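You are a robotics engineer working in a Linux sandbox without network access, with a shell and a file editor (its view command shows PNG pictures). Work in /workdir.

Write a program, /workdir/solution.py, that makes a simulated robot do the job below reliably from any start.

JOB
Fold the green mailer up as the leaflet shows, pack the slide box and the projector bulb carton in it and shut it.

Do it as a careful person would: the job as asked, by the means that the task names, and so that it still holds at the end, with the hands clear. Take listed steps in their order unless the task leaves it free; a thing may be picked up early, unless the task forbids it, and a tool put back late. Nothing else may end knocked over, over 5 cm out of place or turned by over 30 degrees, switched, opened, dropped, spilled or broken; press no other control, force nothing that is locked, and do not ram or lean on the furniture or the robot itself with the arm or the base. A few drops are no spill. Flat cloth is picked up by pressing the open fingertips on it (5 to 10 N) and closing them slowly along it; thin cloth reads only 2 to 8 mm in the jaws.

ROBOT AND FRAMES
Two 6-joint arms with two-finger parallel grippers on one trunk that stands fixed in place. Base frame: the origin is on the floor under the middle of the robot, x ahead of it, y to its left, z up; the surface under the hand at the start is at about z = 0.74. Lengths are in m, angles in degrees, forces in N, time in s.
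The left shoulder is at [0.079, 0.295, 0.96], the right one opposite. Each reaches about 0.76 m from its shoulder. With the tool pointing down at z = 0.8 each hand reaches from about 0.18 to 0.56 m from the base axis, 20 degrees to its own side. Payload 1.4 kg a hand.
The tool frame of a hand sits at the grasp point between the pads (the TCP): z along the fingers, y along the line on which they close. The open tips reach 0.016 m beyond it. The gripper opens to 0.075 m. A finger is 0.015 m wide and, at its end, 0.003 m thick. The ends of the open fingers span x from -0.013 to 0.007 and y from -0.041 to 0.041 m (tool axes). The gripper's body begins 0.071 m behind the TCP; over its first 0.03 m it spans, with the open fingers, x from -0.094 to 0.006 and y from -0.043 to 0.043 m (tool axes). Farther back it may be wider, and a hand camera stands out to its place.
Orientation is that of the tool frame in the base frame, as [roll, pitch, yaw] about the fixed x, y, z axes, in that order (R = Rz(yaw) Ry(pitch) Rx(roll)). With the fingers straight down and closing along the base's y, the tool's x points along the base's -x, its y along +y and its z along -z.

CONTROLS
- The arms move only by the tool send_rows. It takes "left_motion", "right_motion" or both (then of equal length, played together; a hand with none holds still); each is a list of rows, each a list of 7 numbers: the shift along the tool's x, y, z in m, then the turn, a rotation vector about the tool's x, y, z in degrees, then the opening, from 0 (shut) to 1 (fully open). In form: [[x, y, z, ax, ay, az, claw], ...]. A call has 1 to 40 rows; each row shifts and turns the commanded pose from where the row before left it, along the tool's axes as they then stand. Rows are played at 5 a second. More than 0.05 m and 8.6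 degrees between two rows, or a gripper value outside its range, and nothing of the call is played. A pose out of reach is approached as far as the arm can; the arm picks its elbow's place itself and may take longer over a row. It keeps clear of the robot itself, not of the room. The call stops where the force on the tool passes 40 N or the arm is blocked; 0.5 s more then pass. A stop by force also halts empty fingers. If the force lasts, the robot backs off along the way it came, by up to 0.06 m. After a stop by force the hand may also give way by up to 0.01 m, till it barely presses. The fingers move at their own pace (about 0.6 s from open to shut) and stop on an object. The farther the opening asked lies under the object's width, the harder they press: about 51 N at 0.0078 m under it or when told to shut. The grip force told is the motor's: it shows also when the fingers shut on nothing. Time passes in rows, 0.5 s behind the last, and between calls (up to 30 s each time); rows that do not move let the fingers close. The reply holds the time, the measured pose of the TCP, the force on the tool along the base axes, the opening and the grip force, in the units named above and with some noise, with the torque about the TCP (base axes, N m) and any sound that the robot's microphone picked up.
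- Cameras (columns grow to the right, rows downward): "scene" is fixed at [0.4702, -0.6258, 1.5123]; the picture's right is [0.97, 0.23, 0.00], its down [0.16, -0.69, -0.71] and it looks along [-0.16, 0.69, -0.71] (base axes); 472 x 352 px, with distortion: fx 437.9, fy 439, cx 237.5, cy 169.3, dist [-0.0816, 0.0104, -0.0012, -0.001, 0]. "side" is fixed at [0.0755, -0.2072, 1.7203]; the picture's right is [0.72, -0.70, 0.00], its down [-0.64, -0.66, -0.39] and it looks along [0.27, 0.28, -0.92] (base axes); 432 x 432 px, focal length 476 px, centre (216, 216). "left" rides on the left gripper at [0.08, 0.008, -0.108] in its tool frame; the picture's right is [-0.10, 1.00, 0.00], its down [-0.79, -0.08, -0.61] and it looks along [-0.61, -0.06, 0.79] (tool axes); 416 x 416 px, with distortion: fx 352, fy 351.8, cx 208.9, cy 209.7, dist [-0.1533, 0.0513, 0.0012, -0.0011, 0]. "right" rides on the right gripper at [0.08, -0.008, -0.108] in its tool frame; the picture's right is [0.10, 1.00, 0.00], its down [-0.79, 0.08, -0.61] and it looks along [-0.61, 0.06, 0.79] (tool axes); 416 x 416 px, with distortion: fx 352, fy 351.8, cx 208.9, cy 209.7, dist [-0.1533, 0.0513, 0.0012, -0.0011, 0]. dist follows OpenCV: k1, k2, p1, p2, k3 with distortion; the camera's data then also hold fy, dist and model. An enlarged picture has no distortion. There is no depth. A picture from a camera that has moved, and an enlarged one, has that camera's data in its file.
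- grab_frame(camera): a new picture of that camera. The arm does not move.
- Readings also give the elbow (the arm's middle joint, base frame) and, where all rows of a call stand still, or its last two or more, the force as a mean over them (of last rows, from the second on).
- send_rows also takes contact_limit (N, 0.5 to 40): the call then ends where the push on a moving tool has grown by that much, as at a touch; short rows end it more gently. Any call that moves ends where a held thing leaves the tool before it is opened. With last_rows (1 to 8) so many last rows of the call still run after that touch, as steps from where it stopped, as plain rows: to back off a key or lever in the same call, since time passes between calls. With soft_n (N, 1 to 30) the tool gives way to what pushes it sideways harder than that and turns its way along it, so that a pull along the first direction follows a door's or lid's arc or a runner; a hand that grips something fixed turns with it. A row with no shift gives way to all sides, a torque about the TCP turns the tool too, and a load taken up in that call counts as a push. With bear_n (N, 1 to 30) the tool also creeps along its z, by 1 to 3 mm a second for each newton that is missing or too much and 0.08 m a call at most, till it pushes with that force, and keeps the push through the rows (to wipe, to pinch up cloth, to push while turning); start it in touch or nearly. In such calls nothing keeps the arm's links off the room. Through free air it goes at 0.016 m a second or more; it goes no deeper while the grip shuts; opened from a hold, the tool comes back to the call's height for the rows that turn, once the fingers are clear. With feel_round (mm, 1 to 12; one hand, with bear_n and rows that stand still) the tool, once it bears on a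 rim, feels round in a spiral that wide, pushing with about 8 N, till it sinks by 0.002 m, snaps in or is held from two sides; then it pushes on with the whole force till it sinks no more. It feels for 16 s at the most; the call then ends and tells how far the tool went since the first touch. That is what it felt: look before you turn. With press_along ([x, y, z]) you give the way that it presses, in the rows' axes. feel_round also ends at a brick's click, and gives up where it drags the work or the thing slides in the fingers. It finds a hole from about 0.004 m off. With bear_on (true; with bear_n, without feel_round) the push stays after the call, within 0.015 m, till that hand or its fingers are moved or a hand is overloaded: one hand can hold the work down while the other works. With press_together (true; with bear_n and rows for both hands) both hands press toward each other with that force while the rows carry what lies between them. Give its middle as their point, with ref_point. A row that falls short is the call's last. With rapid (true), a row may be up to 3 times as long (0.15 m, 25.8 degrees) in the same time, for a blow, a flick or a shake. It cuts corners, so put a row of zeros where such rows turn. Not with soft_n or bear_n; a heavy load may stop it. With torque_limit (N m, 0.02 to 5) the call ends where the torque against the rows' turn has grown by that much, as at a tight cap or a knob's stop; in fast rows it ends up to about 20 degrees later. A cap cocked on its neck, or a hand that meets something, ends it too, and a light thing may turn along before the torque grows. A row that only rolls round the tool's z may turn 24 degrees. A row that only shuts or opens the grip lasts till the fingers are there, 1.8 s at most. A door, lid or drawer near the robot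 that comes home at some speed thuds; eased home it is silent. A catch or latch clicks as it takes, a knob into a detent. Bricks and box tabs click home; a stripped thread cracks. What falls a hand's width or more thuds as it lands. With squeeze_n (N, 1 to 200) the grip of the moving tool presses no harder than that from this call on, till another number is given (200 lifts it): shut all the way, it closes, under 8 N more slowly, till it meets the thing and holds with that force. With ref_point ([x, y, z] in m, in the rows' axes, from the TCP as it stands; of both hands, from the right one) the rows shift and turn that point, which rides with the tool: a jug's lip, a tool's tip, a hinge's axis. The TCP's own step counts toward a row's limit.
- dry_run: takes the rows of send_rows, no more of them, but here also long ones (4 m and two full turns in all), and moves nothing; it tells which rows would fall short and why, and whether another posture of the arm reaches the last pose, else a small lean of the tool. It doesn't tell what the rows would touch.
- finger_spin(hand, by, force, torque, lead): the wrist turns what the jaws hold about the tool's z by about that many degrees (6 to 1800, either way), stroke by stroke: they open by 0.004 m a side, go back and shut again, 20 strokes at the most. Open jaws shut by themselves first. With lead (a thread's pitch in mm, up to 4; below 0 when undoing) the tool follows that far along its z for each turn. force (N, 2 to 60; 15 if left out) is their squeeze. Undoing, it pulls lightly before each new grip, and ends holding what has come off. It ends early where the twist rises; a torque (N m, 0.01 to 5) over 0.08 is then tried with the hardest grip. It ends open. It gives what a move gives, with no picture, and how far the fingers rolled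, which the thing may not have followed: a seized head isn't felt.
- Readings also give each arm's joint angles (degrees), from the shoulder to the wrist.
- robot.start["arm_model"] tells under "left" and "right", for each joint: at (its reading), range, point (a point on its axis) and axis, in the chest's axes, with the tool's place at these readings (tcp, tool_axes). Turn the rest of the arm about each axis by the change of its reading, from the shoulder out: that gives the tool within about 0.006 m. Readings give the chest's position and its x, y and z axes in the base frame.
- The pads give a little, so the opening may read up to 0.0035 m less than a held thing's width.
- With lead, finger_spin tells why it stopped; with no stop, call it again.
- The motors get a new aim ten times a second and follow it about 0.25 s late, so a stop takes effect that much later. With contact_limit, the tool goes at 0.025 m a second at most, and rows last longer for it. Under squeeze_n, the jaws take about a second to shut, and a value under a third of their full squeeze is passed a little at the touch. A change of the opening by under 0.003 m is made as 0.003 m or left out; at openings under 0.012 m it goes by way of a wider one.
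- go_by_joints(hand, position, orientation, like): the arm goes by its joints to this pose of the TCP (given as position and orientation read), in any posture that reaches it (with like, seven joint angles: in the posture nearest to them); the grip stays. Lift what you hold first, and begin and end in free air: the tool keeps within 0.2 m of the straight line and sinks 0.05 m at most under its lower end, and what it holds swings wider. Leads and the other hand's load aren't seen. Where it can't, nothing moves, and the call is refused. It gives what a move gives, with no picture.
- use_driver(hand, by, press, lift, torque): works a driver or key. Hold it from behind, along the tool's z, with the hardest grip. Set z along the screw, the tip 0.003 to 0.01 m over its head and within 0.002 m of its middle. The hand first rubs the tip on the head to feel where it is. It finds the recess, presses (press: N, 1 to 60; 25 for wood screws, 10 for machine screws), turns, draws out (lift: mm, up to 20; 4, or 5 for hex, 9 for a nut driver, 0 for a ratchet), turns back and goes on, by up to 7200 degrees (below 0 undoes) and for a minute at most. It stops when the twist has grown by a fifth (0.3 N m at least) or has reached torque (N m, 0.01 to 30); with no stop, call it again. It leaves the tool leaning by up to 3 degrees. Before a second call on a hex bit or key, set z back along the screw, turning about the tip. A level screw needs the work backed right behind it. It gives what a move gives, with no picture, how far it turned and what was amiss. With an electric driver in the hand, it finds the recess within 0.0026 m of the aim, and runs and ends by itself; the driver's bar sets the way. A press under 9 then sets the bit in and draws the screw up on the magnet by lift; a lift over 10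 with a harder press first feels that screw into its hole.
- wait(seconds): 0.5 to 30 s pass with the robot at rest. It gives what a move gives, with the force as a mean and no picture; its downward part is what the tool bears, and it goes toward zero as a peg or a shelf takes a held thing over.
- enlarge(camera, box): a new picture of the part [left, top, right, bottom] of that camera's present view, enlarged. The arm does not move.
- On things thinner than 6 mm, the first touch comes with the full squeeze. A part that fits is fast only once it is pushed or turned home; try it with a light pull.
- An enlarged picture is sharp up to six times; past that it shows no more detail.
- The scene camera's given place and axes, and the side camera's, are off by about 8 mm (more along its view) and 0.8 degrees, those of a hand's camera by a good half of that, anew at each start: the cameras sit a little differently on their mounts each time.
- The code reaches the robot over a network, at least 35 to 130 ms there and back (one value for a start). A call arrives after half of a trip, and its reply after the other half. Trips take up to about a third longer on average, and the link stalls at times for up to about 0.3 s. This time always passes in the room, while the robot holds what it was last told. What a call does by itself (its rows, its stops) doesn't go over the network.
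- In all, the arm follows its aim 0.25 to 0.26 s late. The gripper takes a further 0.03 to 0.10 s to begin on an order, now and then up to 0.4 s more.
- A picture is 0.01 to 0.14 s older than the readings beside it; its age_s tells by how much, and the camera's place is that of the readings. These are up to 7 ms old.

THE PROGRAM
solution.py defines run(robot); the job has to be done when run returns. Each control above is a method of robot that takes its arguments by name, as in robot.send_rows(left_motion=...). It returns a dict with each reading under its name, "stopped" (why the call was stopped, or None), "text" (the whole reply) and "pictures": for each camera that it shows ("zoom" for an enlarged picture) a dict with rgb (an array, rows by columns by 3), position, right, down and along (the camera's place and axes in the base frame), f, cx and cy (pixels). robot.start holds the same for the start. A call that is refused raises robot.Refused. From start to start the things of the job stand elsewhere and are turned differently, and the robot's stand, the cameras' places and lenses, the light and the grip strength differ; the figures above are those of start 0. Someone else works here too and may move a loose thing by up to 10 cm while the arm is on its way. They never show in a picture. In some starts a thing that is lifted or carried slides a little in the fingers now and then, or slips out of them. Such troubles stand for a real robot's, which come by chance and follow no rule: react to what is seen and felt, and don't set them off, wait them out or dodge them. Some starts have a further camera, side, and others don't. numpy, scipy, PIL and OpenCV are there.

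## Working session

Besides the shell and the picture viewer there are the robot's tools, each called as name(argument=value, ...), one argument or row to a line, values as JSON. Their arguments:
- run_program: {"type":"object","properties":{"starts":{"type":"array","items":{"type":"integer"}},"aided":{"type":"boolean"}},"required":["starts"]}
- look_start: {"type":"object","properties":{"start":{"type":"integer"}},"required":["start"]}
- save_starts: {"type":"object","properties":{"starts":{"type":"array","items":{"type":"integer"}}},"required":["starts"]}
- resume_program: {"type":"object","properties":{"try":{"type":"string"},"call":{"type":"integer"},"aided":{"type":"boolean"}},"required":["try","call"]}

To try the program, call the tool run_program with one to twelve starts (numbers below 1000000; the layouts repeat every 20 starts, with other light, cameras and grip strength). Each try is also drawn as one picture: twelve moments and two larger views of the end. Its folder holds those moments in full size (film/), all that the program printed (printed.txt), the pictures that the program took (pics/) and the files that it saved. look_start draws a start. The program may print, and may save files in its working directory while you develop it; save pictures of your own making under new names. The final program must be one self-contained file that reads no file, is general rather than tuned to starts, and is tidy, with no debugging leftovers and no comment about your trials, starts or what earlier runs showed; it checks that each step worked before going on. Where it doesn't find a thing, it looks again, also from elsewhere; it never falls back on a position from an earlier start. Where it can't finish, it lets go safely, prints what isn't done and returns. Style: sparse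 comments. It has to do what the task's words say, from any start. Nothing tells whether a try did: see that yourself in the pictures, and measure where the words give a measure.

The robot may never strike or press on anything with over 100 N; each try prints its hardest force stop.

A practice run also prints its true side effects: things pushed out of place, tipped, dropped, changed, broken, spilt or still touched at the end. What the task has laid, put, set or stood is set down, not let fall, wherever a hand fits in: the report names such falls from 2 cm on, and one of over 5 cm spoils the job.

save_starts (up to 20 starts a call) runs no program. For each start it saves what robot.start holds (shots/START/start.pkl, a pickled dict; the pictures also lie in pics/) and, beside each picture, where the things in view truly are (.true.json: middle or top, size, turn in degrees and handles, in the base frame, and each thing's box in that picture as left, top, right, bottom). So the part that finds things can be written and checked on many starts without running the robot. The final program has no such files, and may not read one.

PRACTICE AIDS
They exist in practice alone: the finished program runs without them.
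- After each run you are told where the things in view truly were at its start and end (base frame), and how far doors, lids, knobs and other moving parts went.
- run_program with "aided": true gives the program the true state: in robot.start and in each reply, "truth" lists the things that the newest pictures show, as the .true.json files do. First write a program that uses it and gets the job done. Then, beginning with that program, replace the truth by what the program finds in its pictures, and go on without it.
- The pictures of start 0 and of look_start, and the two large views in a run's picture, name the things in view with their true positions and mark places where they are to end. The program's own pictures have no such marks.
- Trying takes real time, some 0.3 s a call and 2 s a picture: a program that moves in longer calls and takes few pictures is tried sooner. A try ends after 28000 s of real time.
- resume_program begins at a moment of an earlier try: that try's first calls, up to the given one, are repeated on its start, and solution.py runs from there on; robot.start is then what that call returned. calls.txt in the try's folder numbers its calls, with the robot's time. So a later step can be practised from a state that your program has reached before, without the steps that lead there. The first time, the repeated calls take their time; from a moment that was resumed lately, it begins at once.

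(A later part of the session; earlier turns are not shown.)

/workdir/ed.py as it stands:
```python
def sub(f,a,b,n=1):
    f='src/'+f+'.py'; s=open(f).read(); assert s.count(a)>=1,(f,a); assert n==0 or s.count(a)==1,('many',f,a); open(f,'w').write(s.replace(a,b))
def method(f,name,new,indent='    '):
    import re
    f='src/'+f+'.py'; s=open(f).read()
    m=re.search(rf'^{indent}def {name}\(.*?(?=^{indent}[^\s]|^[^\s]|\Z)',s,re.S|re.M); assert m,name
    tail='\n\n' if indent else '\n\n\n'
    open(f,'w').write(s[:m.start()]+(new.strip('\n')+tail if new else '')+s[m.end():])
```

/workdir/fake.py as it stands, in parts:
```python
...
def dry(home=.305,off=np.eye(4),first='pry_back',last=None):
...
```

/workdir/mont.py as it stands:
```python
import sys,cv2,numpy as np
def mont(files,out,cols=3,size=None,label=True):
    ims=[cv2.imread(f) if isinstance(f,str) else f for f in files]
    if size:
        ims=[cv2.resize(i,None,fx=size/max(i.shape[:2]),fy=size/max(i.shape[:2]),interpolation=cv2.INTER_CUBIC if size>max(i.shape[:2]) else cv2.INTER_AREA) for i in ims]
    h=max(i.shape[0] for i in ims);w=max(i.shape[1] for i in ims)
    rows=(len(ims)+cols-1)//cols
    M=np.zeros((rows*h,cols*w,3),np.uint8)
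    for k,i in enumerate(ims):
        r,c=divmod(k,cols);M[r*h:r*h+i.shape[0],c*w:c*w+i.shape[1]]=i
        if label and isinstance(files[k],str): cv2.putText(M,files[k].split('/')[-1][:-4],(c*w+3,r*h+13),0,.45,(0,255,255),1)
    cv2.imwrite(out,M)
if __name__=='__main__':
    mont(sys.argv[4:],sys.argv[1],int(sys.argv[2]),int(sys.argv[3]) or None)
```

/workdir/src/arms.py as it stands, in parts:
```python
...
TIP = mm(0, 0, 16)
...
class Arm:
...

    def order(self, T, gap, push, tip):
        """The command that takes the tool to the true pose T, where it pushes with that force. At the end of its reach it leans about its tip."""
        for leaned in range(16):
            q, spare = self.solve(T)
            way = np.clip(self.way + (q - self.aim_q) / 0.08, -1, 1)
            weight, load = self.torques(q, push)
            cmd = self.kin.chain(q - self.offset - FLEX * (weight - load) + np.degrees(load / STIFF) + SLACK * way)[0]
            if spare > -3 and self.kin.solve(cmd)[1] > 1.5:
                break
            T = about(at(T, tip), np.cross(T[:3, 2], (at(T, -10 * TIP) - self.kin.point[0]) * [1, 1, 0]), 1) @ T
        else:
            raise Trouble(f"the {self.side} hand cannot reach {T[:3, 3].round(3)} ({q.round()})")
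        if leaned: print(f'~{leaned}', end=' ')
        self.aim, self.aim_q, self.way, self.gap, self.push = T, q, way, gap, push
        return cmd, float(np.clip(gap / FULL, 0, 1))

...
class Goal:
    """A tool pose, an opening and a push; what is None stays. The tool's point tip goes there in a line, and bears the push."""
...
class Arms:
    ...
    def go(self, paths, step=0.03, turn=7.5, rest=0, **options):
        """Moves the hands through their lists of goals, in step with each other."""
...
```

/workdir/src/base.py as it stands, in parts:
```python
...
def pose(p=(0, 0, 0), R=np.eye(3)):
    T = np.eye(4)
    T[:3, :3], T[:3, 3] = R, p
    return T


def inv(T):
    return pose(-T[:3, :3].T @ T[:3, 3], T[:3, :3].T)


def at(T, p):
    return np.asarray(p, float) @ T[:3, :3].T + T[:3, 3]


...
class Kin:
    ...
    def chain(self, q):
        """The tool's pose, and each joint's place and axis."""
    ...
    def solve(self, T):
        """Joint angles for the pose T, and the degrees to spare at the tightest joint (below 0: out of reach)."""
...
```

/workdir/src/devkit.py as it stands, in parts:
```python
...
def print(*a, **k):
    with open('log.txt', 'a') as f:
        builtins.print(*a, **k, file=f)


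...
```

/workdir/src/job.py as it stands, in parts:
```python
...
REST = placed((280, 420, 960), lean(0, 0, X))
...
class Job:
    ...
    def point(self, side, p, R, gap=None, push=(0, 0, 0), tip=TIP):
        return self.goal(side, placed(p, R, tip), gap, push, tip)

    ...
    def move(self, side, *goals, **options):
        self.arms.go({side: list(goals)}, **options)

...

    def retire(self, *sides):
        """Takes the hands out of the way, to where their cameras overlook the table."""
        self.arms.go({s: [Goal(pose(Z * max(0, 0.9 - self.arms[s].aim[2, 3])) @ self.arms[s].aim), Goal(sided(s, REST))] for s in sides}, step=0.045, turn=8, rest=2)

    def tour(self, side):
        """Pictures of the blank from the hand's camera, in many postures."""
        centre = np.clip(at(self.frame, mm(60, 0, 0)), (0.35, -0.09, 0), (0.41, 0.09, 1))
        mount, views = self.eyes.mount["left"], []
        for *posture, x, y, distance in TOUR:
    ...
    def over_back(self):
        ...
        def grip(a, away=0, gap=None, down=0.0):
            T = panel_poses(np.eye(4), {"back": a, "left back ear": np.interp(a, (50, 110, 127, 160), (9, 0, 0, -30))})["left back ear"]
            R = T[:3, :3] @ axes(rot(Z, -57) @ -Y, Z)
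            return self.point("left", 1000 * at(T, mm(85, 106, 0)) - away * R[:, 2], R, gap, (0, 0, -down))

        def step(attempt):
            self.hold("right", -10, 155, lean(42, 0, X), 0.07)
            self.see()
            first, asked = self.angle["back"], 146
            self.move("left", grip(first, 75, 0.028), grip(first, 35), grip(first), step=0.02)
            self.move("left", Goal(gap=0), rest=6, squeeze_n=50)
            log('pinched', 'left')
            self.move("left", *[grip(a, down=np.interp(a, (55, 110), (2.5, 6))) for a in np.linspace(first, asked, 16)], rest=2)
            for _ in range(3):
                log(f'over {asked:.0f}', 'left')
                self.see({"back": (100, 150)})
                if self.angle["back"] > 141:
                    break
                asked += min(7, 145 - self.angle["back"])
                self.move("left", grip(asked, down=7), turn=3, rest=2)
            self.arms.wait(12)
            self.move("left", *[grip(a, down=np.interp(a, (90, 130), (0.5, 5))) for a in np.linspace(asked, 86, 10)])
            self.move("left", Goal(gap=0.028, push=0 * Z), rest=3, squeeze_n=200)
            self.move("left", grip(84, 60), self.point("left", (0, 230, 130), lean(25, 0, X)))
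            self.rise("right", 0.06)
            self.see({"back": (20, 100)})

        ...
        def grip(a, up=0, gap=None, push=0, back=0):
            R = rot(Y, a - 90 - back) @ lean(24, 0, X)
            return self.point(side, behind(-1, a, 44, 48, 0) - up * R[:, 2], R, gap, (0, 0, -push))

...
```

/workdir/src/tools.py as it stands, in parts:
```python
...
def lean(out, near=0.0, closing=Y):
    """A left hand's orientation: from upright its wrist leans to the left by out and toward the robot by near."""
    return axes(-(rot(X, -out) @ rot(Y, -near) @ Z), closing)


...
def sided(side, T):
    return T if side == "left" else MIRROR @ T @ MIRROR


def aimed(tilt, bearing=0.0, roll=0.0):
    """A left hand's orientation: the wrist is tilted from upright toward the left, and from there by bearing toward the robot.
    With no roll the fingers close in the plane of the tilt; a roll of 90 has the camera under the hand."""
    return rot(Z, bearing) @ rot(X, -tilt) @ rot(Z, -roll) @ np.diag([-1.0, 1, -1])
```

```bash
cd /workdir && sed -n 448,482p src/job.py && cat src/sight.py && cat clr.py lib.py sv.py
```

```text
    def ears(self, side):
        """The other hand stands in the box, where its fingers also keep the walls from passing upright."""
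        holder, R = other(side), lean(15, 0, X)
        self.move(side, self.point(side, (-30, 210, 120), lean(30)))
        self.rise(holder, max(0, 0.84 - self.arms[holder].aim[2, 3]))
        self.move(holder, self.point(holder, (-5, 120, 100), R, 0.05), self.point(holder, (0, 45, 90), R))
        self.hold(holder, 0, 45, R, FULL)
        self.see()
        self.ear(side, "back")
        self.ear(side, "front")

    def left_ears(self):
        if np.abs(misfit(self.frame, station(0.4))[[0, 1, 5]] / (0.014, 0.02, 6)).max() > 1:
            self.rise("right", 0.06)
            self.drag(station(0.4))
        self.ears("left")

    def right_ears(self):
        self.rise("right", 0.09)
        self.ears("right")

    def pinch_front(self, side):
        """Takes the front wall between the pads and holds it upright."""
        def grip(a, up=0, gap=None, push=0, back=0):
            R = rot(Y, a - 90 - back) @ lean(24, 0, X)
            return self.point(side, behind(-1, a, 44, 48, 0) - up * R[:, 2], R, gap, (0, 0, -push))

        first = self.angle["front"]
        back = np.clip(first - 72, 0, 17)
        self.move(side, grip(first, 65, 0.04, back=back), grip(first, back=back), grip(first, back=back / 6))
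        self.move(side, Goal(gap=0), rest=6, squeeze_n=30)
        log('pinched', side)
        self.move(side, grip(first, push=4), grip(89, push=8), turn=4)
        self.held = (side, self.arms[side].true(), self.frame, self.arms[side].push[:3])
        self.angle["front"] = 89


def chart():
    """A map of the flat blank that numbers its panels, and points along their edges: panel, place, outward normal, cut or creased."""
    cells, rim = np.full((1000, 1200), 255, np.uint8), []
    for k, (*_, outline) in enumerate(PANELS.values()):
        cv2.fillPoly(cells, [np.round(16 * (2000 * outline + (300, 500))).astype(np.int32)], k, shift=4)
        outward = np.sign(cv2.contourArea(outline.astype(np.float32), True))
        for a, b in zip(outline, np.roll(outline, -1, 0)):
            n = int(np.linalg.norm(b - a) / 0.005)
            rim += [(k, *(a + (i + 0.5) / n * (b - a)), 0, *np.cross([*unit(b - a), 0], outward * Z)) for i in range(n)]
    rim = np.array(rim)
    return cells, rim[:, 0].astype(int), rim[:, 1:4], rim[:, 4:]


def panel_at(p):
    cell = np.clip(2000 * p[..., :2] + (300.5, 500.5), 0, (1199, 999)).astype(int)
    return CHART[cell[..., 1], cell[..., 0]]


def lineage(name):
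    return [name] + lineage(PANELS[name][0]) if name else []


CHART, RIM_PANEL, RIM, RIM_OUT = chart()
CUT = panel_at(RIM + 0.001 * RIM_OUT) == 255
MOVES = np.array([[name in lineage(panel) for name in ["base"] * 6 + CREASES] for panel in PANELS])


def stacked(frame, angle):
    return np.array(list(panel_poses(frame, angle).values()))


def faces(angle, step):
    """Points all over the mailer, in its own frame."""
    p = np.mgrid[-0.12:0.28:step, -0.22:0.22:step, :1].reshape(3, -1).T
    return np.vstack([at(T, p[panel_at(p) == k]) for k, T in enumerate(stacked(np.eye(4), angle))])


def box(xs, ys, zs):
    return [(x, y, z) for x in xs for y in ys for z in zs]


def arm_parts(arm):
    """Sets of points whose hulls cover an arm."""
    g = 500 * arm.opening
    T, joints = arm.true(), at(arm.stand, arm.kin.chain(arm.true_q())[1])
    hand = [box((-6, 8), (s * g, s * (g + 3)), [16]) + box((-85, 8), (s * g, s * (g + 22)), [-55]) for s in (1, -1)]
    hand += [box((-98, 8), (-g - 45, g + 45), (-55, -90)), box((-80, -10), (-35, 35), (-90, -200))]
    hand += [box((-15, 75), (-12, 12), (-118, -130)), box((70, 106), (-26, 26), (-112, -140))]
    links = np.vstack([np.linspace(a, b, 12) for a, b in zip(joints[:4], joints[1:5])])
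    return [at(T, mm(*part)) for part in hand] + [p + 0.036 * np.array(box(*[(-1, 1)] * 3)) for p in links]


def camera_pose(cam):
    return pose(cam["position"], Rot.from_matrix(np.column_stack([cam["right"], cam["down"], cam["along"]])).as_matrix())


def nudge(x):
    return pose(x[:3], Rot.from_rotvec(x[3:6], degrees=True).as_matrix())


def twists(T):
    """The motions of a shift along each axis of T and of a degree's turn about it."""
    a = T[:3, :3].T
    return np.block([[a, 0 * a], [np.radians(np.cross(T[:3, 3], a)), np.radians(a)]])


class View:
    """A picture without distortion, taken from the pose T. What the arms hide counts as unknown."""

    def __init__(self, name, cam, T, hulls):
        self.name, self.T, self.told = name, T, camera_pose(cam)
        self.f, self.c = np.array([cam["f"], cam.get("fy", cam["f"])]), np.array([cam["cx"], cam["cy"]])
        K = np.array([[self.f[0], 0, self.c[0]], [0, self.f[1], self.c[1]], [0, 0, 1]])
        self.rgb = cv2.undistort(np.float32(cam["rgb"]), K, np.array(cam.get("dist", np.zeros(5)), float))
        free = np.ones(self.rgb.shape[:2], np.uint8)
        for hull in hulls:
            if at(inv(T), hull)[:, 2].min() > 0.012:
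                cv2.fillConvexPoly(free, cv2.convexHull(self.project(hull).astype(np.int32)), 0)
        self.free = np.float32(cv2.erode(free, np.ones((9, 9))))
        self.light = cv2.GaussianBlur(self.rgb[..., 1] + 6, (0, 0), 4)
        self.tint = cv2.GaussianBlur(self.rgb @ np.float32([-0.59, 1, -0.41]), (0, 0), 0.7) / self.light / 0.3
        self.green = np.float32(np.clip(3 * self.tint - 1.5, -self.free, 1))

    def paint(self, name):
        """How much each pixel has of an item's colour."""
        if name == "slide box":
            return self.free * np.clip(-self.tint - 0.4, 0, 1)
        return self.free * np.clip(2.5 * cv2.GaussianBlur(self.rgb @ np.float32([-0.85, 0, 1]), (0, 0), 0.7) / self.light - 0.1, 0, 1)

    def project(self, P):
        local = at(inv(self.T), P)
        return np.where(local[..., 2:] > 0.01, local[..., :2] / np.maximum(local[..., 2:], 0.01) * self.f + self.c, -99)

    def rays(self, uv):
        return np.c_[(uv - self.c) / self.f, np.ones(len(uv))] @ self.T[:3, :3].T

    def read(self, image, uv):
        return cv2.remap(image, np.float32(uv).reshape(len(uv), -1, 2), None, cv2.INTER_LINEAR).reshape(uv.shape[:-1])

    def cast(self, poses, uv):
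        """The number of the panel that each pixel would show, or -1."""
        eye = np.einsum("kij,ki->kj", poses[:, :3, :3], self.T[:3, 3] - poses[:, :3, 3])[:, None]
        rays = self.rays(uv) @ poses[:, :3, :3] + 1e-12
        depth = (np.sign(eye[..., 2]) * HALF - eye[..., 2]) / rays[..., 2]
        hit = (panel_at(eye + depth[..., None] * rays) == np.arange(len(poses))[:, None]) & (depth > 0)
        return np.where(hit.any(0), np.where(hit, depth, 9).argmin(0), -1)

    def edges(self, poses, reach):
        """Looks for the ends of the green faces, up to reach from where they should be.
        For each point: how clear its edge is, how far out it lies, how it answers a twist, and its panel."""
        R, eye = poses[RIM_PANEL, :3, :3], self.T[:3, 3]
        P, out = np.einsum("nij,nj->ni", R, RIM) + poses[RIM_PANEL, :3, 3], np.einsum("nij,nj->ni", R, RIM_OUT)
        P += HALF * R[..., 2] * np.sign(((eye - P) * R[..., 2]).sum(1))[:, None]
        across = np.cross(P - eye, np.cross(R[..., 2], out))
        across *= (np.sign((across * out).sum(1)) / np.linalg.norm(across, axis=1))[:, None]
        uv, normal = self.project(P), across @ self.T[:3, :2]
        normal /= np.linalg.norm(normal, axis=1)[:, None] + 1e-9
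        scale = ((self.project(P + 0.001 * across) - uv) * normal).sum(1) / 0.001
        k = np.flatnonzero((self.read(self.free, uv + 2 * normal) > 0.9) & (scale > 0))
        rind = CUT[k] * 2 * HALF * scale[k] * np.sign(((eye - P[k]) * out[k]).sum(1)) * np.abs((R[k, :, 2] * across[k]).sum(1))
        k = k[(self.cast(poses, uv[k] - 2 * normal[k]) == RIM_PANEL[k]) & ((self.cast(poses, uv[k] + 3 * normal[k]) < 0) | (rind > 1.5))]
        if not len(k):
            return np.zeros(0), np.zeros(0), np.zeros((0, 6)), k
        span = np.linspace(-1, 1, 31)
        steps = np.maximum(3, reach * scale[k])[:, None] * span
        half = np.maximum(1.2, steps[:, 16:17])
        inner, outer = (uv[k, None] + (steps + s * half)[..., None] * normal[k, None] for s in (-1, 1))
        behind, beyond = self.read(self.tint, inner), self.read(self.tint, outer)
        drop = behind - beyond
        liked = drop * (behind > 0.4) * (beyond < 0.55) * self.read(self.free, outer) * (1 - 0.4 * span ** 2)
        n, best = np.arange(len(k)), liked[:, 1:-1].argmax(1) + 1
        a, b, c = (drop[n, best + i] for i in (-1, 0, 1))
        miss = (steps[n, best] + steps[:, 16] * np.clip(0.5 * (a - c) / np.minimum(a - 2 * b + c, -1e-6), -1, 1)) / scale[k]
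        return np.clip(4 * liked[n, best] - 0.8, 0, 1), miss, np.c_[across[k], np.cross(P[k], across[k])], RIM_PANEL[k]

    def agreement(self, poses):
        """How well the mailer, laid out so, explains the picture: by its area and by its edges."""
        step = np.clip(0.005 * self.f[0] / np.linalg.norm(poses[0, :3, 3] - self.T[:3, 3]), 5, 9)
        uv = np.mgrid[2:self.rgb.shape[1]:step, 2:self.rgb.shape[0]:step].reshape(2, -1).T
        green = self.read(self.green, uv)
        clear, miss, _, _ = self.edges(poses, 0.004)
        return green[green != 0] @ (self.cast(poses, uv[green != 0]) >= 0) + 2 * (clear * np.exp(-(miss / 0.003) ** 2) - 0.3).sum()


def level(T, shift, yaw):
    return pose(T[:3, 3] + shift, rot(Z, yaw) @ T[:3, :3])


def scan(probes, T, reach, turn, count=10):
    """The pose near T, on the table, where the probes gather most evidence. A probe is a view, its evidence, and points that ride on T."""
    shifts = np.mgrid[-1:1:(2 * count + 1) * 1j, -1:1:(2 * count + 1) * 1j, :1].reshape(3, -1).T * reach
    yaws = np.linspace(-turn, turn, 2 * count + 1)
    scores = np.array([sum(view.read(image, view.project(at(level(T, 0, yaw), points) + shifts[:, None])).sum(1) for view, image, points in probes) for yaw in yaws])
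    yaw, shift = np.unravel_index((scores - 1e-3 * np.abs(yaws)[:, None] - np.linalg.norm(shifts, axis=1)).argmax(), scores.shape)
    return level(T, shifts[shift], yaws[yaw]), scores.max()


def fit(views, frame, angle, spread, play, reaches=(0.012, 0.008, 0.005, 0.003, 0.002)):
    """Fits the mailer's frame and creases, each within its spread, to the edges seen. Each view may move by the play.
    Returns them with the information matrix of all these unknowns, and the share of edges found."""
    sigma = np.r_[spread, np.tile(np.repeat(play, 3), len(views))]
    x, n, cameras = np.zeros(len(sigma)), len(spread), [v.T for v in views]
    now, bent = frame, angle
    for reach in reaches:
        poses = stacked(now, bent)
        hinges = [(at(T, PANELS[c][1]), np.radians(T[:3, :3] @ PANELS[c][2])) for c, T in zip(CREASES, poses[1:])]
        motions = np.vstack([twists(now)] + [np.r_[np.cross(p, a), a] for p, a in hinges])
        seen = [v.edges(poses, reach) for v in views]
        J = np.hstack([np.vstack([W @ motions.T * MOVES[panel] for _, _, W, panel in seen]), block_diag(*[-s[2] @ twists(v.T).T for s, v in zip(seen, views)])])
        clear, miss = (np.concatenate([s[i] for s in seen]) for i in (0, 1))
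        step = np.zeros(len(x))
        for width in (0.8 * reach, 0.5 * reach, 0.3 * reach, 0.3 * reach):
            weight = clear / (1 + ((miss - J @ step) / width) ** 2) ** 2 / (0.001 + 0.1 * reach) ** 2
            information = J.T * weight @ J + np.diag(sigma ** -2.0)
            step = np.linalg.solve(information, J.T * weight @ miss - x / sigma ** 2)
        x += step
        now, bent = frame @ nudge(x), {c: angle[c] + d for c, d in zip(CREASES, x[6:])}
        for v, T, d in zip(views, cameras, x[n:].reshape(-1, 6)):
            v.T = T @ nudge(d)
    return now, bent, information, ((clear > 0.5) & (np.abs(miss) < 0.0015)).sum() / (len(clear) + 10)


def ring(name, grow):
    """Points round an item's label."""
    corners = rectangle(pose(Z * SIZE[name][2]), -LABEL[name] / 2 - grow, LABEL[name] / 2 + grow)
    return np.linspace(corners, np.roll(corners, 1, 0), 8)[1:-1].reshape(-1, 3)


def label_score(view, name, T):
    """How clearly the view shows the item's label at T, from 0 to 1."""
    paint, seen = view.paint(name), view.read(view.free, view.project(at(T, ring(name, 0))[None])).sum()
    return sum(sign * view.read(paint, view.project(at(T, ring(name, sign * 0.0025))[None])).sum() for sign in (1, -1)) / max(seen, 18)


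def match_label(views, name, near):
    if not views:
        return 0, near
    probes = [(v, sign * v.paint(name), ring(name, sign * 0.0025)) for v in views for sign in (1, -1)]
    T = scan(probes, scan(probes, near, 0.03, 90)[0], 0.005, 8, 7)[0]
    return max(label_score(v, name, T) for v in views), T


def candidates(views, name):
    """Poses on the table where the item's colour shows, the likeliest first."""
    top = np.mgrid[0.15:0.8:0.005, -0.6:0.6:0.005, :1].transpose(1, 2, 3, 0)[:, :, 0] + Z * (TABLE + SIZE[name][2])
    amount, seen = np.zeros((2, *top.shape[:2]), np.float32)
    for v in views:
        amount += v.read(v.paint(name), v.project(top))
        seen += v.read(v.free, v.project(top))
    amount = cv2.GaussianBlur(amount / (seen + 1), (0, 0), 6)
    peaks = sorted(np.argwhere((amount == cv2.dilate(amount, np.ones((9, 9)))) & (amount > 0.015)), key=lambda k: -amount[tuple(k)])
    matches = [match_label(views, name, pose([*top[tuple(k)][:2], TABLE])) for k in peaks[:8]]
    return [T for score, T in sorted(matches, key=lambda m: -m[0]) if score > 0.06]


def track(views, frame, angle, doubt, locked):
    """Follows the mailer from its last frame and angles. The creases in doubt are searched over their ranges.
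    Returns the frame, the angles, how uncertain these are, and the share of edges found."""
    cameras, angle = [v.T for v in views], {**angle, **locked}
    spread = np.r_[0.01, 0.01, 0.001, 1, 1, 4, [12 if c in doubt else 4 if angle[c] and c not in locked else 1e-6 for c in CREASES]]
    for reaches in ((0.016, 0.012, 0.008, 0.005), (0.008, 0.005, 0.003, 0.002)):
        for c, (low, high) in doubt.items():
            options = np.arange(low, high + 1, 4.0)
            angle[c] = max(options, key=lambda a: sum(v.agreement(stacked(frame, {**angle, c: a})) for v in views) - 0.05 * abs(a - angle[c]))
        for v, T in zip(views, cameras):
            v.T = T
        frame, angle, information, share = fit(views, frame, angle, spread, (0.001, 0.12), reaches)
    return frame, angle, np.sqrt(np.diag(np.linalg.inv(information)))[:len(spread)], share
import pickle
for f in ('base','model','arms'): exec(open(f'/workdir/src/{f}.py').read())
from scipy.spatial.distance import cdist
st=pickle.load(open('/workdir/shots/18/start.pkl','rb'))
K={s:Kin(st['arm_model'][s],np.array(st['chest position'])) for s in SIDES}
def line(a,b,r,step=8):
    a,b=np.array(a,float),np.array(b,float); n=max(2,int(np.linalg.norm(b-a)/step)+1)
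    return np.c_[np.linspace(a,b,n),np.full(n,r)]
import functools
@functools.lru_cache(None)
def hand(gap,sign):
    P={}; f=[]; t0=[]
    for z,x0 in ((15,-5),(10,-11),(4,-17),(-3,-24),(-11,-32),(-20,-41),(-30,-52),(-40,-66),(-52,-96)):
        r=(2.5+.28*(16-z))/2
        for s in (1,-1): (t0 if z>5 else f).append(line([6-r,s*(gap/2+r),z],[x0+r,s*(gap/2+r),z],r))
    P['tip']=np.vstack(t0); P['finger']=np.vstack(f)
    w=max(44,gap/2+27)
    P['rail']=np.vstack([line([-91,y,z],[-1,y,z],7,10) for y in np.linspace(-37,37,7) for z in (-67,-81)]+[line([-91,s*(w-5),-65],[-1,s*(w-5),-65],5,10) for s in (1,-1)])
    P['box']=line([-85,-5,-97],[-85,5,-97],12)
    P['cyl']=line([-44,0,-100],[-44,0,-170],29,15)
    P['cam']=np.vstack([line([-15,0,-122],[80,8*sign,-122],6),line([88,8*sign,-121],[88,8*sign,-121],18)])
    return {k:v/1000 for k,v in P.items()}
def body(s,T,gap):
    k=K[s]; q,m=k.solve(T); F,p,a=k.chain(q)
    P={n:np.c_[at(T,v[:,:3]),v[:,3]] for n,v in hand(round(gap*1000),1 if s=='left' else -1).items()}
    w=at(T,[-.044,0,-.166])
    P['m5']=line(w*1e3,(w+a[4]*.042)*1e3,30,15)/1e3
    P['j4']=line(p[3]*1e3,p[4]*1e3,32,15)/1e3
    P['fore']=line(p[2]*1e3,p[3]*1e3,32,15)/1e3
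    return P,q,m
def poly_d(Q,O):
    A,B=O,np.roll(O,-1,0); E=B-A; D=Q[:,None]-A
    t=np.clip((D*E).sum(2)/(E*E).sum(1),0,1); d=np.linalg.norm(D-t[...,None]*E,axis=2).min(1)
    c=((A[:,1]>Q[:,1:])!=(B[:,1]>Q[:,1:]))&(Q[:,:1]<A[:,0]+(Q[:,1:]-A[:,1])*E[:,0]/np.where(E[:,1]==0,1e-12,E[:,1]))
    return np.where(c.sum(1)%2,0,d)
def dists(P,frame,ang):
    out={}; names=list(P); S=np.vstack([P[n] for n in names]); idx=np.cumsum([0]+[len(P[n]) for n in names[:-1]])
    def put(k,d):
        for n,v in zip(names,np.minimum.reduceat(d-S[:,3],idx)): out[n,k]=v*1000
    for k,T in panel_poses(frame,ang).items():
        if abs(T[2,2]-1)<1e-6 and T[2,3]<.742: continue
        Q=at(inv(T),S[:,:3]); put(k,np.hypot(poly_d(Q[:,:2],PANELS[k][3]),Q[:,2])-HALF)
    put('table',S[:,2]-.743)
    d=np.maximum(np.array([-1,-1,.80])-S[:,:3],S[:,:3]-[.16,1,.89]); put('plate',np.linalg.norm(np.maximum(d,0),axis=1)+np.minimum(d.max(1),0))
    return out
def report(tag,frame,ang,hands,below=12,skip=('tip',)):
    B={}; s=tag
    for side,(T,gap) in hands.items():
        P,q,m=body(side,T,gap); B[side]=P; d=dists(P,frame,ang)
        s+=f" | {side[0]} q{q.round().astype(int).tolist()} sp{m:.0f} "+" ".join(f"{a}/{b.replace('left ','L').replace('right ','R')}:{v:.0f}" for (a,b),v in sorted(d.items(),key=lambda kv:kv[1]) if v<below and a not in skip)
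    if len(B)==2:
        d={(i,j):(cdist(a[:,:3],b[:,:3])-a[:,3:]-b[:,3]).min()*1000 for i,a in B['left'].items() for j,b in B['right'].items()}
        k=min(d,key=d.get); s+=f" | LR {k[0]}/{k[1]}:{d[k]:.0f}"
    print(s)
import sys,pickle,glob,json,os,time
for f in ('base','model','arms','tools','room','sight','eyes'): exec(open(f'/workdir/src/{f}.py').read())
from mont import mont
np.set_printoptions(precision=2,suppress=True,linewidth=200)
def overlay(v,frame,angle,reach=.003):
    im=np.clip(v.rgb*(0.55+.45*v.free[...,None]),0,255).astype(np.uint8)[:,:,::-1].copy(); im=cv2.resize(im,None,fx=2,fy=2)
    poses=stacked(frame,angle)
    for T,(n,p) in zip(poses,PANELS.items()):
        o=np.pad(p[3],((0,0),(0,1))); o[:,2]=HALF*np.sign((v.T[:3,3]-T[:3,3])@T[:3,2])
        for a,b in zip(o,np.roll(o,-1,0)):
            uv=v.project(at(T,np.linspace(a,b,max(2,int(np.linalg.norm(b-a)/.004)))))
            for q in uv: cv2.circle(im,tuple(np.clip(2*q+.5,-50,2000).round().astype(int).tolist()),1,(0,0,255),-1)
    return im
def truth_of(s):
    T={}
    for f in glob.glob(f'/workdir/shots/{s}/pics/*.true.json'):
        t=json.load(open(f)); t=t if isinstance(t,list) else t['things']; T.update({x['name']:x for x in t})
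    return T
def frame_of(T):
    m=T['green mailer']; return pose([*m['centre'][:2],.7415],rot(Z,(m['yaw']+180)%180-90))
FLAT=dict.fromkeys(CREASES,0.)
def err(D): return np.r_[D[:3,3]*1000,turn_of(D[:3,:3])]
from lib import *
# sv.py [-p] see pkl ... : the views of these looks, with the estimate drawn in
ims=[]; plain='-p' in sys.argv
for f in [a for a in sys.argv[1:] if a.endswith('pkl')]:
    A,before,doubt,frame,angle,truth,G=pickle.load(open(f,'rb'))
    for a in A:
        v=View(*a); only=[x for x in sys.argv[1:] if x in('left','right','scene','side')]
        if only and v.name not in only: continue
        im=cv2.resize(v.rgb[:,:,::-1].clip(0,255).astype(np.uint8),None,fx=2,fy=2) if plain else overlay(v,frame,angle)
        cv2.putText(im,f[-7:-4]+v.name,(5,30),0,1,(0,255,255),2); ims.append(im)
mont(ims,'v/a.png',min(4,len(ims)) if len(ims)>4 else min(len(ims),2) if len(ims)==4 else len(ims),380 if len(ims)>4 else 500)
```

```bash
cd /workdir && cat > q4.py <<'E'
import fake, lib
from fake import *
R=dry(.305,first='pry_back',last='over_back')
K=clr.K
prev=None
for i,x in enumerate(R):
    if x[1]=='left' and (x[0]=='over_back' or (x[0]=='raise_back' and i>len([r for r in R if r[0] in('','pry_back','raise_back')])-12)):
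        q,m=K['left'].solve(x[2]); print(i,x[0],(1000*at(inv(x[4])@x[2],TIP)).round(),q.round(),round(m))
        if x[0]=='over_back' and i>900: break
E
python3 q4.py 2>&1 | head -90
```

```text
RETRY the left hand cannot reach [0.35 0.16 0.84] ([  4.   8. 149.   3.  57. 133.])
255 raise_back [ 81. 154.  78.] [ -5.  48. 105.  38.  15. -20.] 13
256 raise_back [ 77. 163.  87.] [ -5.  46. 101.  49.  22. -25.] 20
257 raise_back [ 72. 173.  95.] [ -4.  44.  98.  56.  29. -27.] 27
258 raise_back [ 68. 182. 103.] [ -3.  42.  95.  62.  36. -28.] 26
259 raise_back [ 64. 191. 112.] [ -2.  40.  92.  67.  42. -28.] 21
260 raise_back [ 60. 200. 120.] [ -1.  39.  89.  71.  49. -28.] 17
274 over_back [ 62. 197. 118.] [ -1.  40.  89.  70.  49. -21.] 18
275 over_back [ 64. 194. 116.] [ -1.  41.  88.  70.  50. -13.] 18
276 over_back [ 67. 191. 114.] [-0. 42. 88. 69. 51. -5.] 19
277 over_back [ 69. 188. 112.] [-0. 42. 87. 69. 52.  2.] 19
278 over_back [ 71. 185. 110.] [-0. 43. 87. 69. 53. 10.] 19
279 over_back [ 73. 182. 108.] [-0. 44. 86. 69. 54. 17.] 19
280 over_back [ 76. 179. 106.] [ 0. 45. 86. 69. 54. 24.] 19
281 over_back [ 78. 176. 104.] [ 0. 45. 86. 69. 55. 31.] 19
282 over_back [ 80. 173. 102.] [ 0. 46. 85. 70. 56. 38.] 18
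283 over_back [ 82. 170. 100.] [ 0. 47. 85. 70. 56. 46.] 18
284 over_back [ 85. 167.  98.] [ 1. 47. 85. 71. 57. 53.] 17
285 over_back [ 87. 164.  96.] [ 1. 48. 85. 71. 57. 60.] 17
286 over_back [ 89. 161.  94.] [ 1. 48. 84. 72. 57. 67.] 16
287 over_back [ 91. 158.  92.] [ 1. 49. 84. 73. 57. 74.] 15
288 over_back [ 94. 155.  90.] [ 2. 49. 84. 74. 57. 81.] 14
289 over_back [ 96. 152.  88.] [ 2. 49. 84. 74. 57. 88.] 14
290 over_back [ 98. 149.  86.] [ 2. 50. 84. 75. 57. 95.] 13
291 over_back [100. 146.  84.] [  3.  50.  83.  76.  56. 103.] 12
292 over_back [ 92. 135.  69.] [  4.  50.  87.  71.  55. 104.] 14
293 over_back [ 83. 125.  55.] [  6.  50.  91.  66.  55. 106.] 12
294 over_back [ 76. 115.  42.] [  7.  50.  94.  62.  54. 108.] 10
295 over_back [ 68. 106.  29.] [  9.  51.  96.  58.  53. 110.] 8
296 over_back [ 68. 106.  29.] [  9.  51.  96.  58.  53. 110.] 8
297 over_back [ 68. 106.  29.] [  9.  51.  96.  58.  53. 110.] 8
298 over_back [ 65. 106.  31.] [  9.  46. 103.  50.  54. 109.] 9
299 over_back [ 62. 106.  32.] [ 10.  42. 109.  42.  55. 109.] 9
300 over_back [ 59. 106.  33.] [ 10.  38. 116.  34.  55. 109.] 9
301 over_back [ 56. 106.  33.] [ 10.  35. 122.  25.  56. 108.] 10
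302 over_back [ 53. 106.  33.] [ 11.  31. 128.  17.  57. 108.] 10
303 over_back [ 50. 106.  33.] [ 11.  29. 133.   8.  58. 107.] 11
304 over_back [ 47. 106.  33.] [ 12.  27. 139.  -1.  60. 106.] 12
305 over_back [ 44. 106.  32.] [ 13.  26. 144. -11.  61. 105.] 13
306 over_back [ 41. 106.  31.] [ 13.  25. 149. -21.  62. 104.] 14
307 over_back [ 37. 106.  30.] [ 14.  26. 154. -33.  64. 104.] 14
308 over_back [ 34. 106.  28.] [ 15.  30. 159. -47.  66. 104.] 14
309 over_back [ 32. 106.  27.] [ 16.  35. 162. -61.  68. 103.] 13
310 over_back [ 31. 106.  26.] [ 16.  36. 163. -63.  68. 100.] 12
311 over_back [ 31. 106.  26.] [ 17.  36. 163. -65.  69.  96.] 12
312 over_back [ 30. 106.  26.] [ 17.  37. 163. -67.  69.  93.] 12
313 over_back [ 30. 105.  25.] [ 18.  37. 164. -69.  70.  90.] 11
314 over_back [ 29. 105.  25.] [ 18.  38. 164. -72.  72.  87.] 11
315 over_back [ 28. 105.  25.] [ 19.  38. 165. -74.  73.  84.] 10
316 over_back [ 28. 105.  25.] [ 19.  38. 165. -74.  73.  84.] 10
317 over_back [ 29. 105.  25.] [ 18.  37. 164. -71.  72.  87.] 11
318 over_back [ 30. 106.  26.] [ 17.  37. 164. -69.  70.  90.] 11
319 over_back [ 30. 106.  26.] [ 17.  36. 163. -67.  69.  94.] 12
320 over_back [ 31. 106.  26.] [ 16.  36. 163. -64.  68.  98.] 12
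321 over_back [ 31. 106.  27.] [ 16.  35. 162. -61.  68. 101.] 13
322 over_back [ 32. 106.  27.] [ 16.  34. 162. -58.  67. 104.] 13
323 over_back [ 35. 106.  29.] [ 15.  28. 157. -42.  65. 104.] 14
324 over_back [ 39. 106.  31.] [ 14.  26. 152. -28.  63. 104.] 14
325 over_back [ 42. 106.  32.] [ 13.  25. 147. -16.  61. 105.] 13
326 over_back [ 46. 106.  33.] [ 12.  26. 141.  -5.  60. 106.] 12
327 over_back [ 49. 106.  33.] [ 12.  28. 135.   5.  59. 107.] 11
328 over_back [ 52. 106.  33.] [ 11.  31. 129.  15.  57. 107.] 11
329 over_back [ 52. 106.  33.] [ 11.  31. 129.  15.  57. 107.] 11
330 over_back [ 54. 117.  50.] [  9.  28. 128.  21.  57. 105.] 13
331 over_back [ 55. 128.  67.] [  7.  25. 126.  27.  57. 103.] 15
332 over_back [ 56. 139.  84.] [  5.  23. 124.  33.  57. 100.] 18
333 over_back [ 54. 142.  86.] [  4.  21. 127.  32.  57. 107.] 11
334 over_back [ 52. 146.  87.] [  4.  19. 129.  32.  57. 114.] 4
335 over_back [ 52. 146.  87.] [  4.  19. 129.  32.  57. 114.] 4
336 over_back [ 52. 154. 100.] [  2.  17. 128.  36.  57. 112.] 6
337 over_back [ 53. 163. 113.] [  1.  16. 126.  40.  57. 110.] 8
338 over_back [ 53. 171. 125.] [ -1.  14. 124.  44.  57. 109.] 9
339 over_back [ 54. 179. 138.] [ -3.  13. 123.  48.  57. 107.] 11
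340 over_back [ 54. 187. 150.] [ -4.  12. 121.  52.  57. 105.] 13
341 over_back [ 55. 195. 163.] [ -6.  11. 118.  56.  57. 103.] 15
342 over_back [ 55. 195. 163.] [ -6.  11. 118.  56.  57. 103.] 15
343 over_back [ 51. 206. 165.] [ -8.   8. 122.  55.  58. 109.] 9
344 over_back [ 47. 217. 168.] [ -9.   4. 125.  55.  58. 116.] 2
```

```bash
cd /workdir && python3 - <<'E'
from ed import *
sub('arms','''    def order(self, T, gap, push, tip):''','''    def by_joints(self, A, B):
        """Poses from A to B, between which no joint takes the wrong way round."""
        return [self.stand @ self.kin.chain(q)[0] for q in np.linspace(self.solve(A)[0], self.solve(B)[0], 3)]

    def order(self, T, gap, push, tip):''')
method('job','retire','''
    def retire(self, *sides):
        """Takes the hands out of the way, to where their cameras overlook the table."""
        def way(a):
            return [Goal(T) for T in a.by_joints(pose(Z * max(0, 0.9 - a.aim[2, 3])) @ a.aim, sided(a.side, REST))]

        self.arms.go({s: way(self.arms[s]) for s in sides}, step=0.045, turn=8, rest=2)
''')
sub('job','''self.move("left", grip(84, 60), self.point("left", (0, 230, 130), lean(25, 0, X)))''','''self.move("left", grip(84, 60), self.point("left", (30, 200, 120), aimed(40)))''')
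E
python3 fake.py
```

```text
2034
0.27 raise_back 128 spare 7 lean 0 plate 55
0.27 over_back 91 spare 8 lean 0 plate 10
0.27 fold_front 79 spare 4 lean 0 plate 8
0.27 upright 64 spare 2 lean 1 plate 85
0.27 tuck 99 spare 8 lean 0 plate 96
0.27 wing1 86 spare 2 lean 3 plate 77
0.27 wing2 123 spare 2 lean 3 plate 75
1992
0.305 raise_back 134 spare 7 lean 0 plate 60
0.305 over_back 91 spare 8 lean 0 plate 13
0.305 fold_front 79 spare 4 lean 0 plate 8
0.305 upright 64 spare 2 lean 1 plate 85
0.305 tuck 99 spare 8 lean 0 plate 96
0.305 wing1 86 spare 2 lean 3 plate 77
0.305 wing2 123 spare 2 lean 3 plate 75
[(0, 'survey'), (1, 'square'), (2, 'pry_back'), (3, 'raise_back'), (4, 'over_back'), (5, 'shift'), (6, 'pry_front'), (7, 'fold_front'), (8, 'left_ears'), (9, 'right_ears'), (10, 'upright'), (11, 'raised'), (12, 'rolled'), (13, 'seat_right'), (14, 'raised_left'), (15, 'rolled_left'), (16, 'seat_left'), (17, 'pack'), (18, 'place'), (19, 'tuck'), (20, 'wing1'), (21, 'wing2'), (22, 'shut'), (23, 'shut2')]
```

```bash
cd /workdir && ls runs | tail -14 && awk '/== seat_left/{p=1} p' runs/120_start18/log.txt | cut -c1-200
```

```text
119_start19
119_start6
120_start0
120_start1
120_start10
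120_start17
120_start18
120_start19
120_start2
120_start4
120_start6
120_start7
120_start8
120_start9
== seat_left 447 t=633
 @450 item slide 1.00 [469 301 740] [2 2 1 -1]
picked l [59 300 8] e [-1 -2 -1] g53.7
put l [6 0 13] e [-3 -1 -2] g53.7
 @463 stow [407 1] -1   Lfrea=97/90 Rfrea=99/89 Rto=97/89
 @466 item slide 1.00 [410 -1 743] [-0 -0 0 0]
 @470 item bulb  0.89 [542 -365 740] [1 -1 1 1]
picked r [141 -364 8] e [-2 -0 -1] g39.0
put r [6 -0 32] e [-5 0 -2] g39.0
 @483 stow [407 1] -1   Lfrea=97/90 Rfrea=99/89 Rto=97/89
 @485 item bulb  0.96 [407 1 762] [0 -0 0 -2]
== pack 486 t=694
pinched r [-52 -48 44] e [-1 1 -0] g2.7
 @493 pinch_front [407 2] -1   Lfrea=97/89 Lbaea=96? Rfrea=99/90 Rto=97/89
 @499 carry [373 1] -1 E[0 2 0]  Lfrea=97/89 Rfrea=105/90 Rto=97/89
== place 502 t=710
 @509 pinch_lid [374 -1] -1   Lfrea=96? Rfrea=105/90 Rto=97/89
over l [7 5 161] e [2 2 -2] g0.0
 @516 overfold [374 -2] -0   tu=56 Rfrea=105/90 Rto=97/89
== tuck 517 t=737
~2 ~1 over l [44 33 105] e [-2 -1 1] g0.0
 @525 overfold [375 -1] -1   Lwi=98 Lto=102/92 Rfrea=100/89 Rto=96/89
== wing1 528 t=758
pinched l [-51 48 44] e [-1 -1 0] g2.7
 @535 pinch_front [375 -1] -1   Lfrea=96/90 Lbaea=96/90 Lto=102/92 Rfrea=100/90 Rbaea=95? Rto=95?
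~2 ~3 ~1 ~1 over r [44 -33 105] e [5 -1 5] g0.0
 @543 overfold [375 -0] -1   Lto=100/92 Rfrea=100/90 Rwi=98? Rto=95/89
 @549 carry [356 -2] 0 E[-1 -2 -0]  Lto=100/92 Rfrea=100/90 Rto=96/89
== wing2 552 t=793
 @559 shut [357 -1] 0   li=2 tu=104 Lfrea=96? Lto=100/92 Rfrea=100/90 Rbaea=96/89 Rto=97/89
lid (15, 108) l [17 8 147] e [-2 -3 -1] g31.8
lid (30, 112) l [0 8 128] e [1 -4 3] g35.7
lid (45, 114) l [-10 8 106] e [-2 -2 -3] g44.8
lid (52, 114) l [-12 8 97] e [-3 -1 -5] g46.1
lid (59, 114) l [-15 8 88] e [-4 -0 -4] g49.5
lid (67, 114) l [-17 8 78] e [-4 -0 -5] g49.3
 @569 shut [359 -0] -0   li=76 tu=118/106 Lfrea=96/90 Lbaea=96? Lto=100/92 Rfrea=100/90 Rbaea=96? Rto=97/88
== shut 570 t=816
  rescan
 @578 shut2 [332 5] 1   li=75 tu=92/100 Lbaea=96/90 Lto=100/92 Rfrea=101? Rto=98/88
lid l [-50 8 66] e [2 2 -0] g74.9
 @584 shut2 [307 10] 6   li=90 tu=92/88 Lbaea=96? Lto=100/92 Rfrea=101/90 Rto=98/88
== shut2 585 t=829
```

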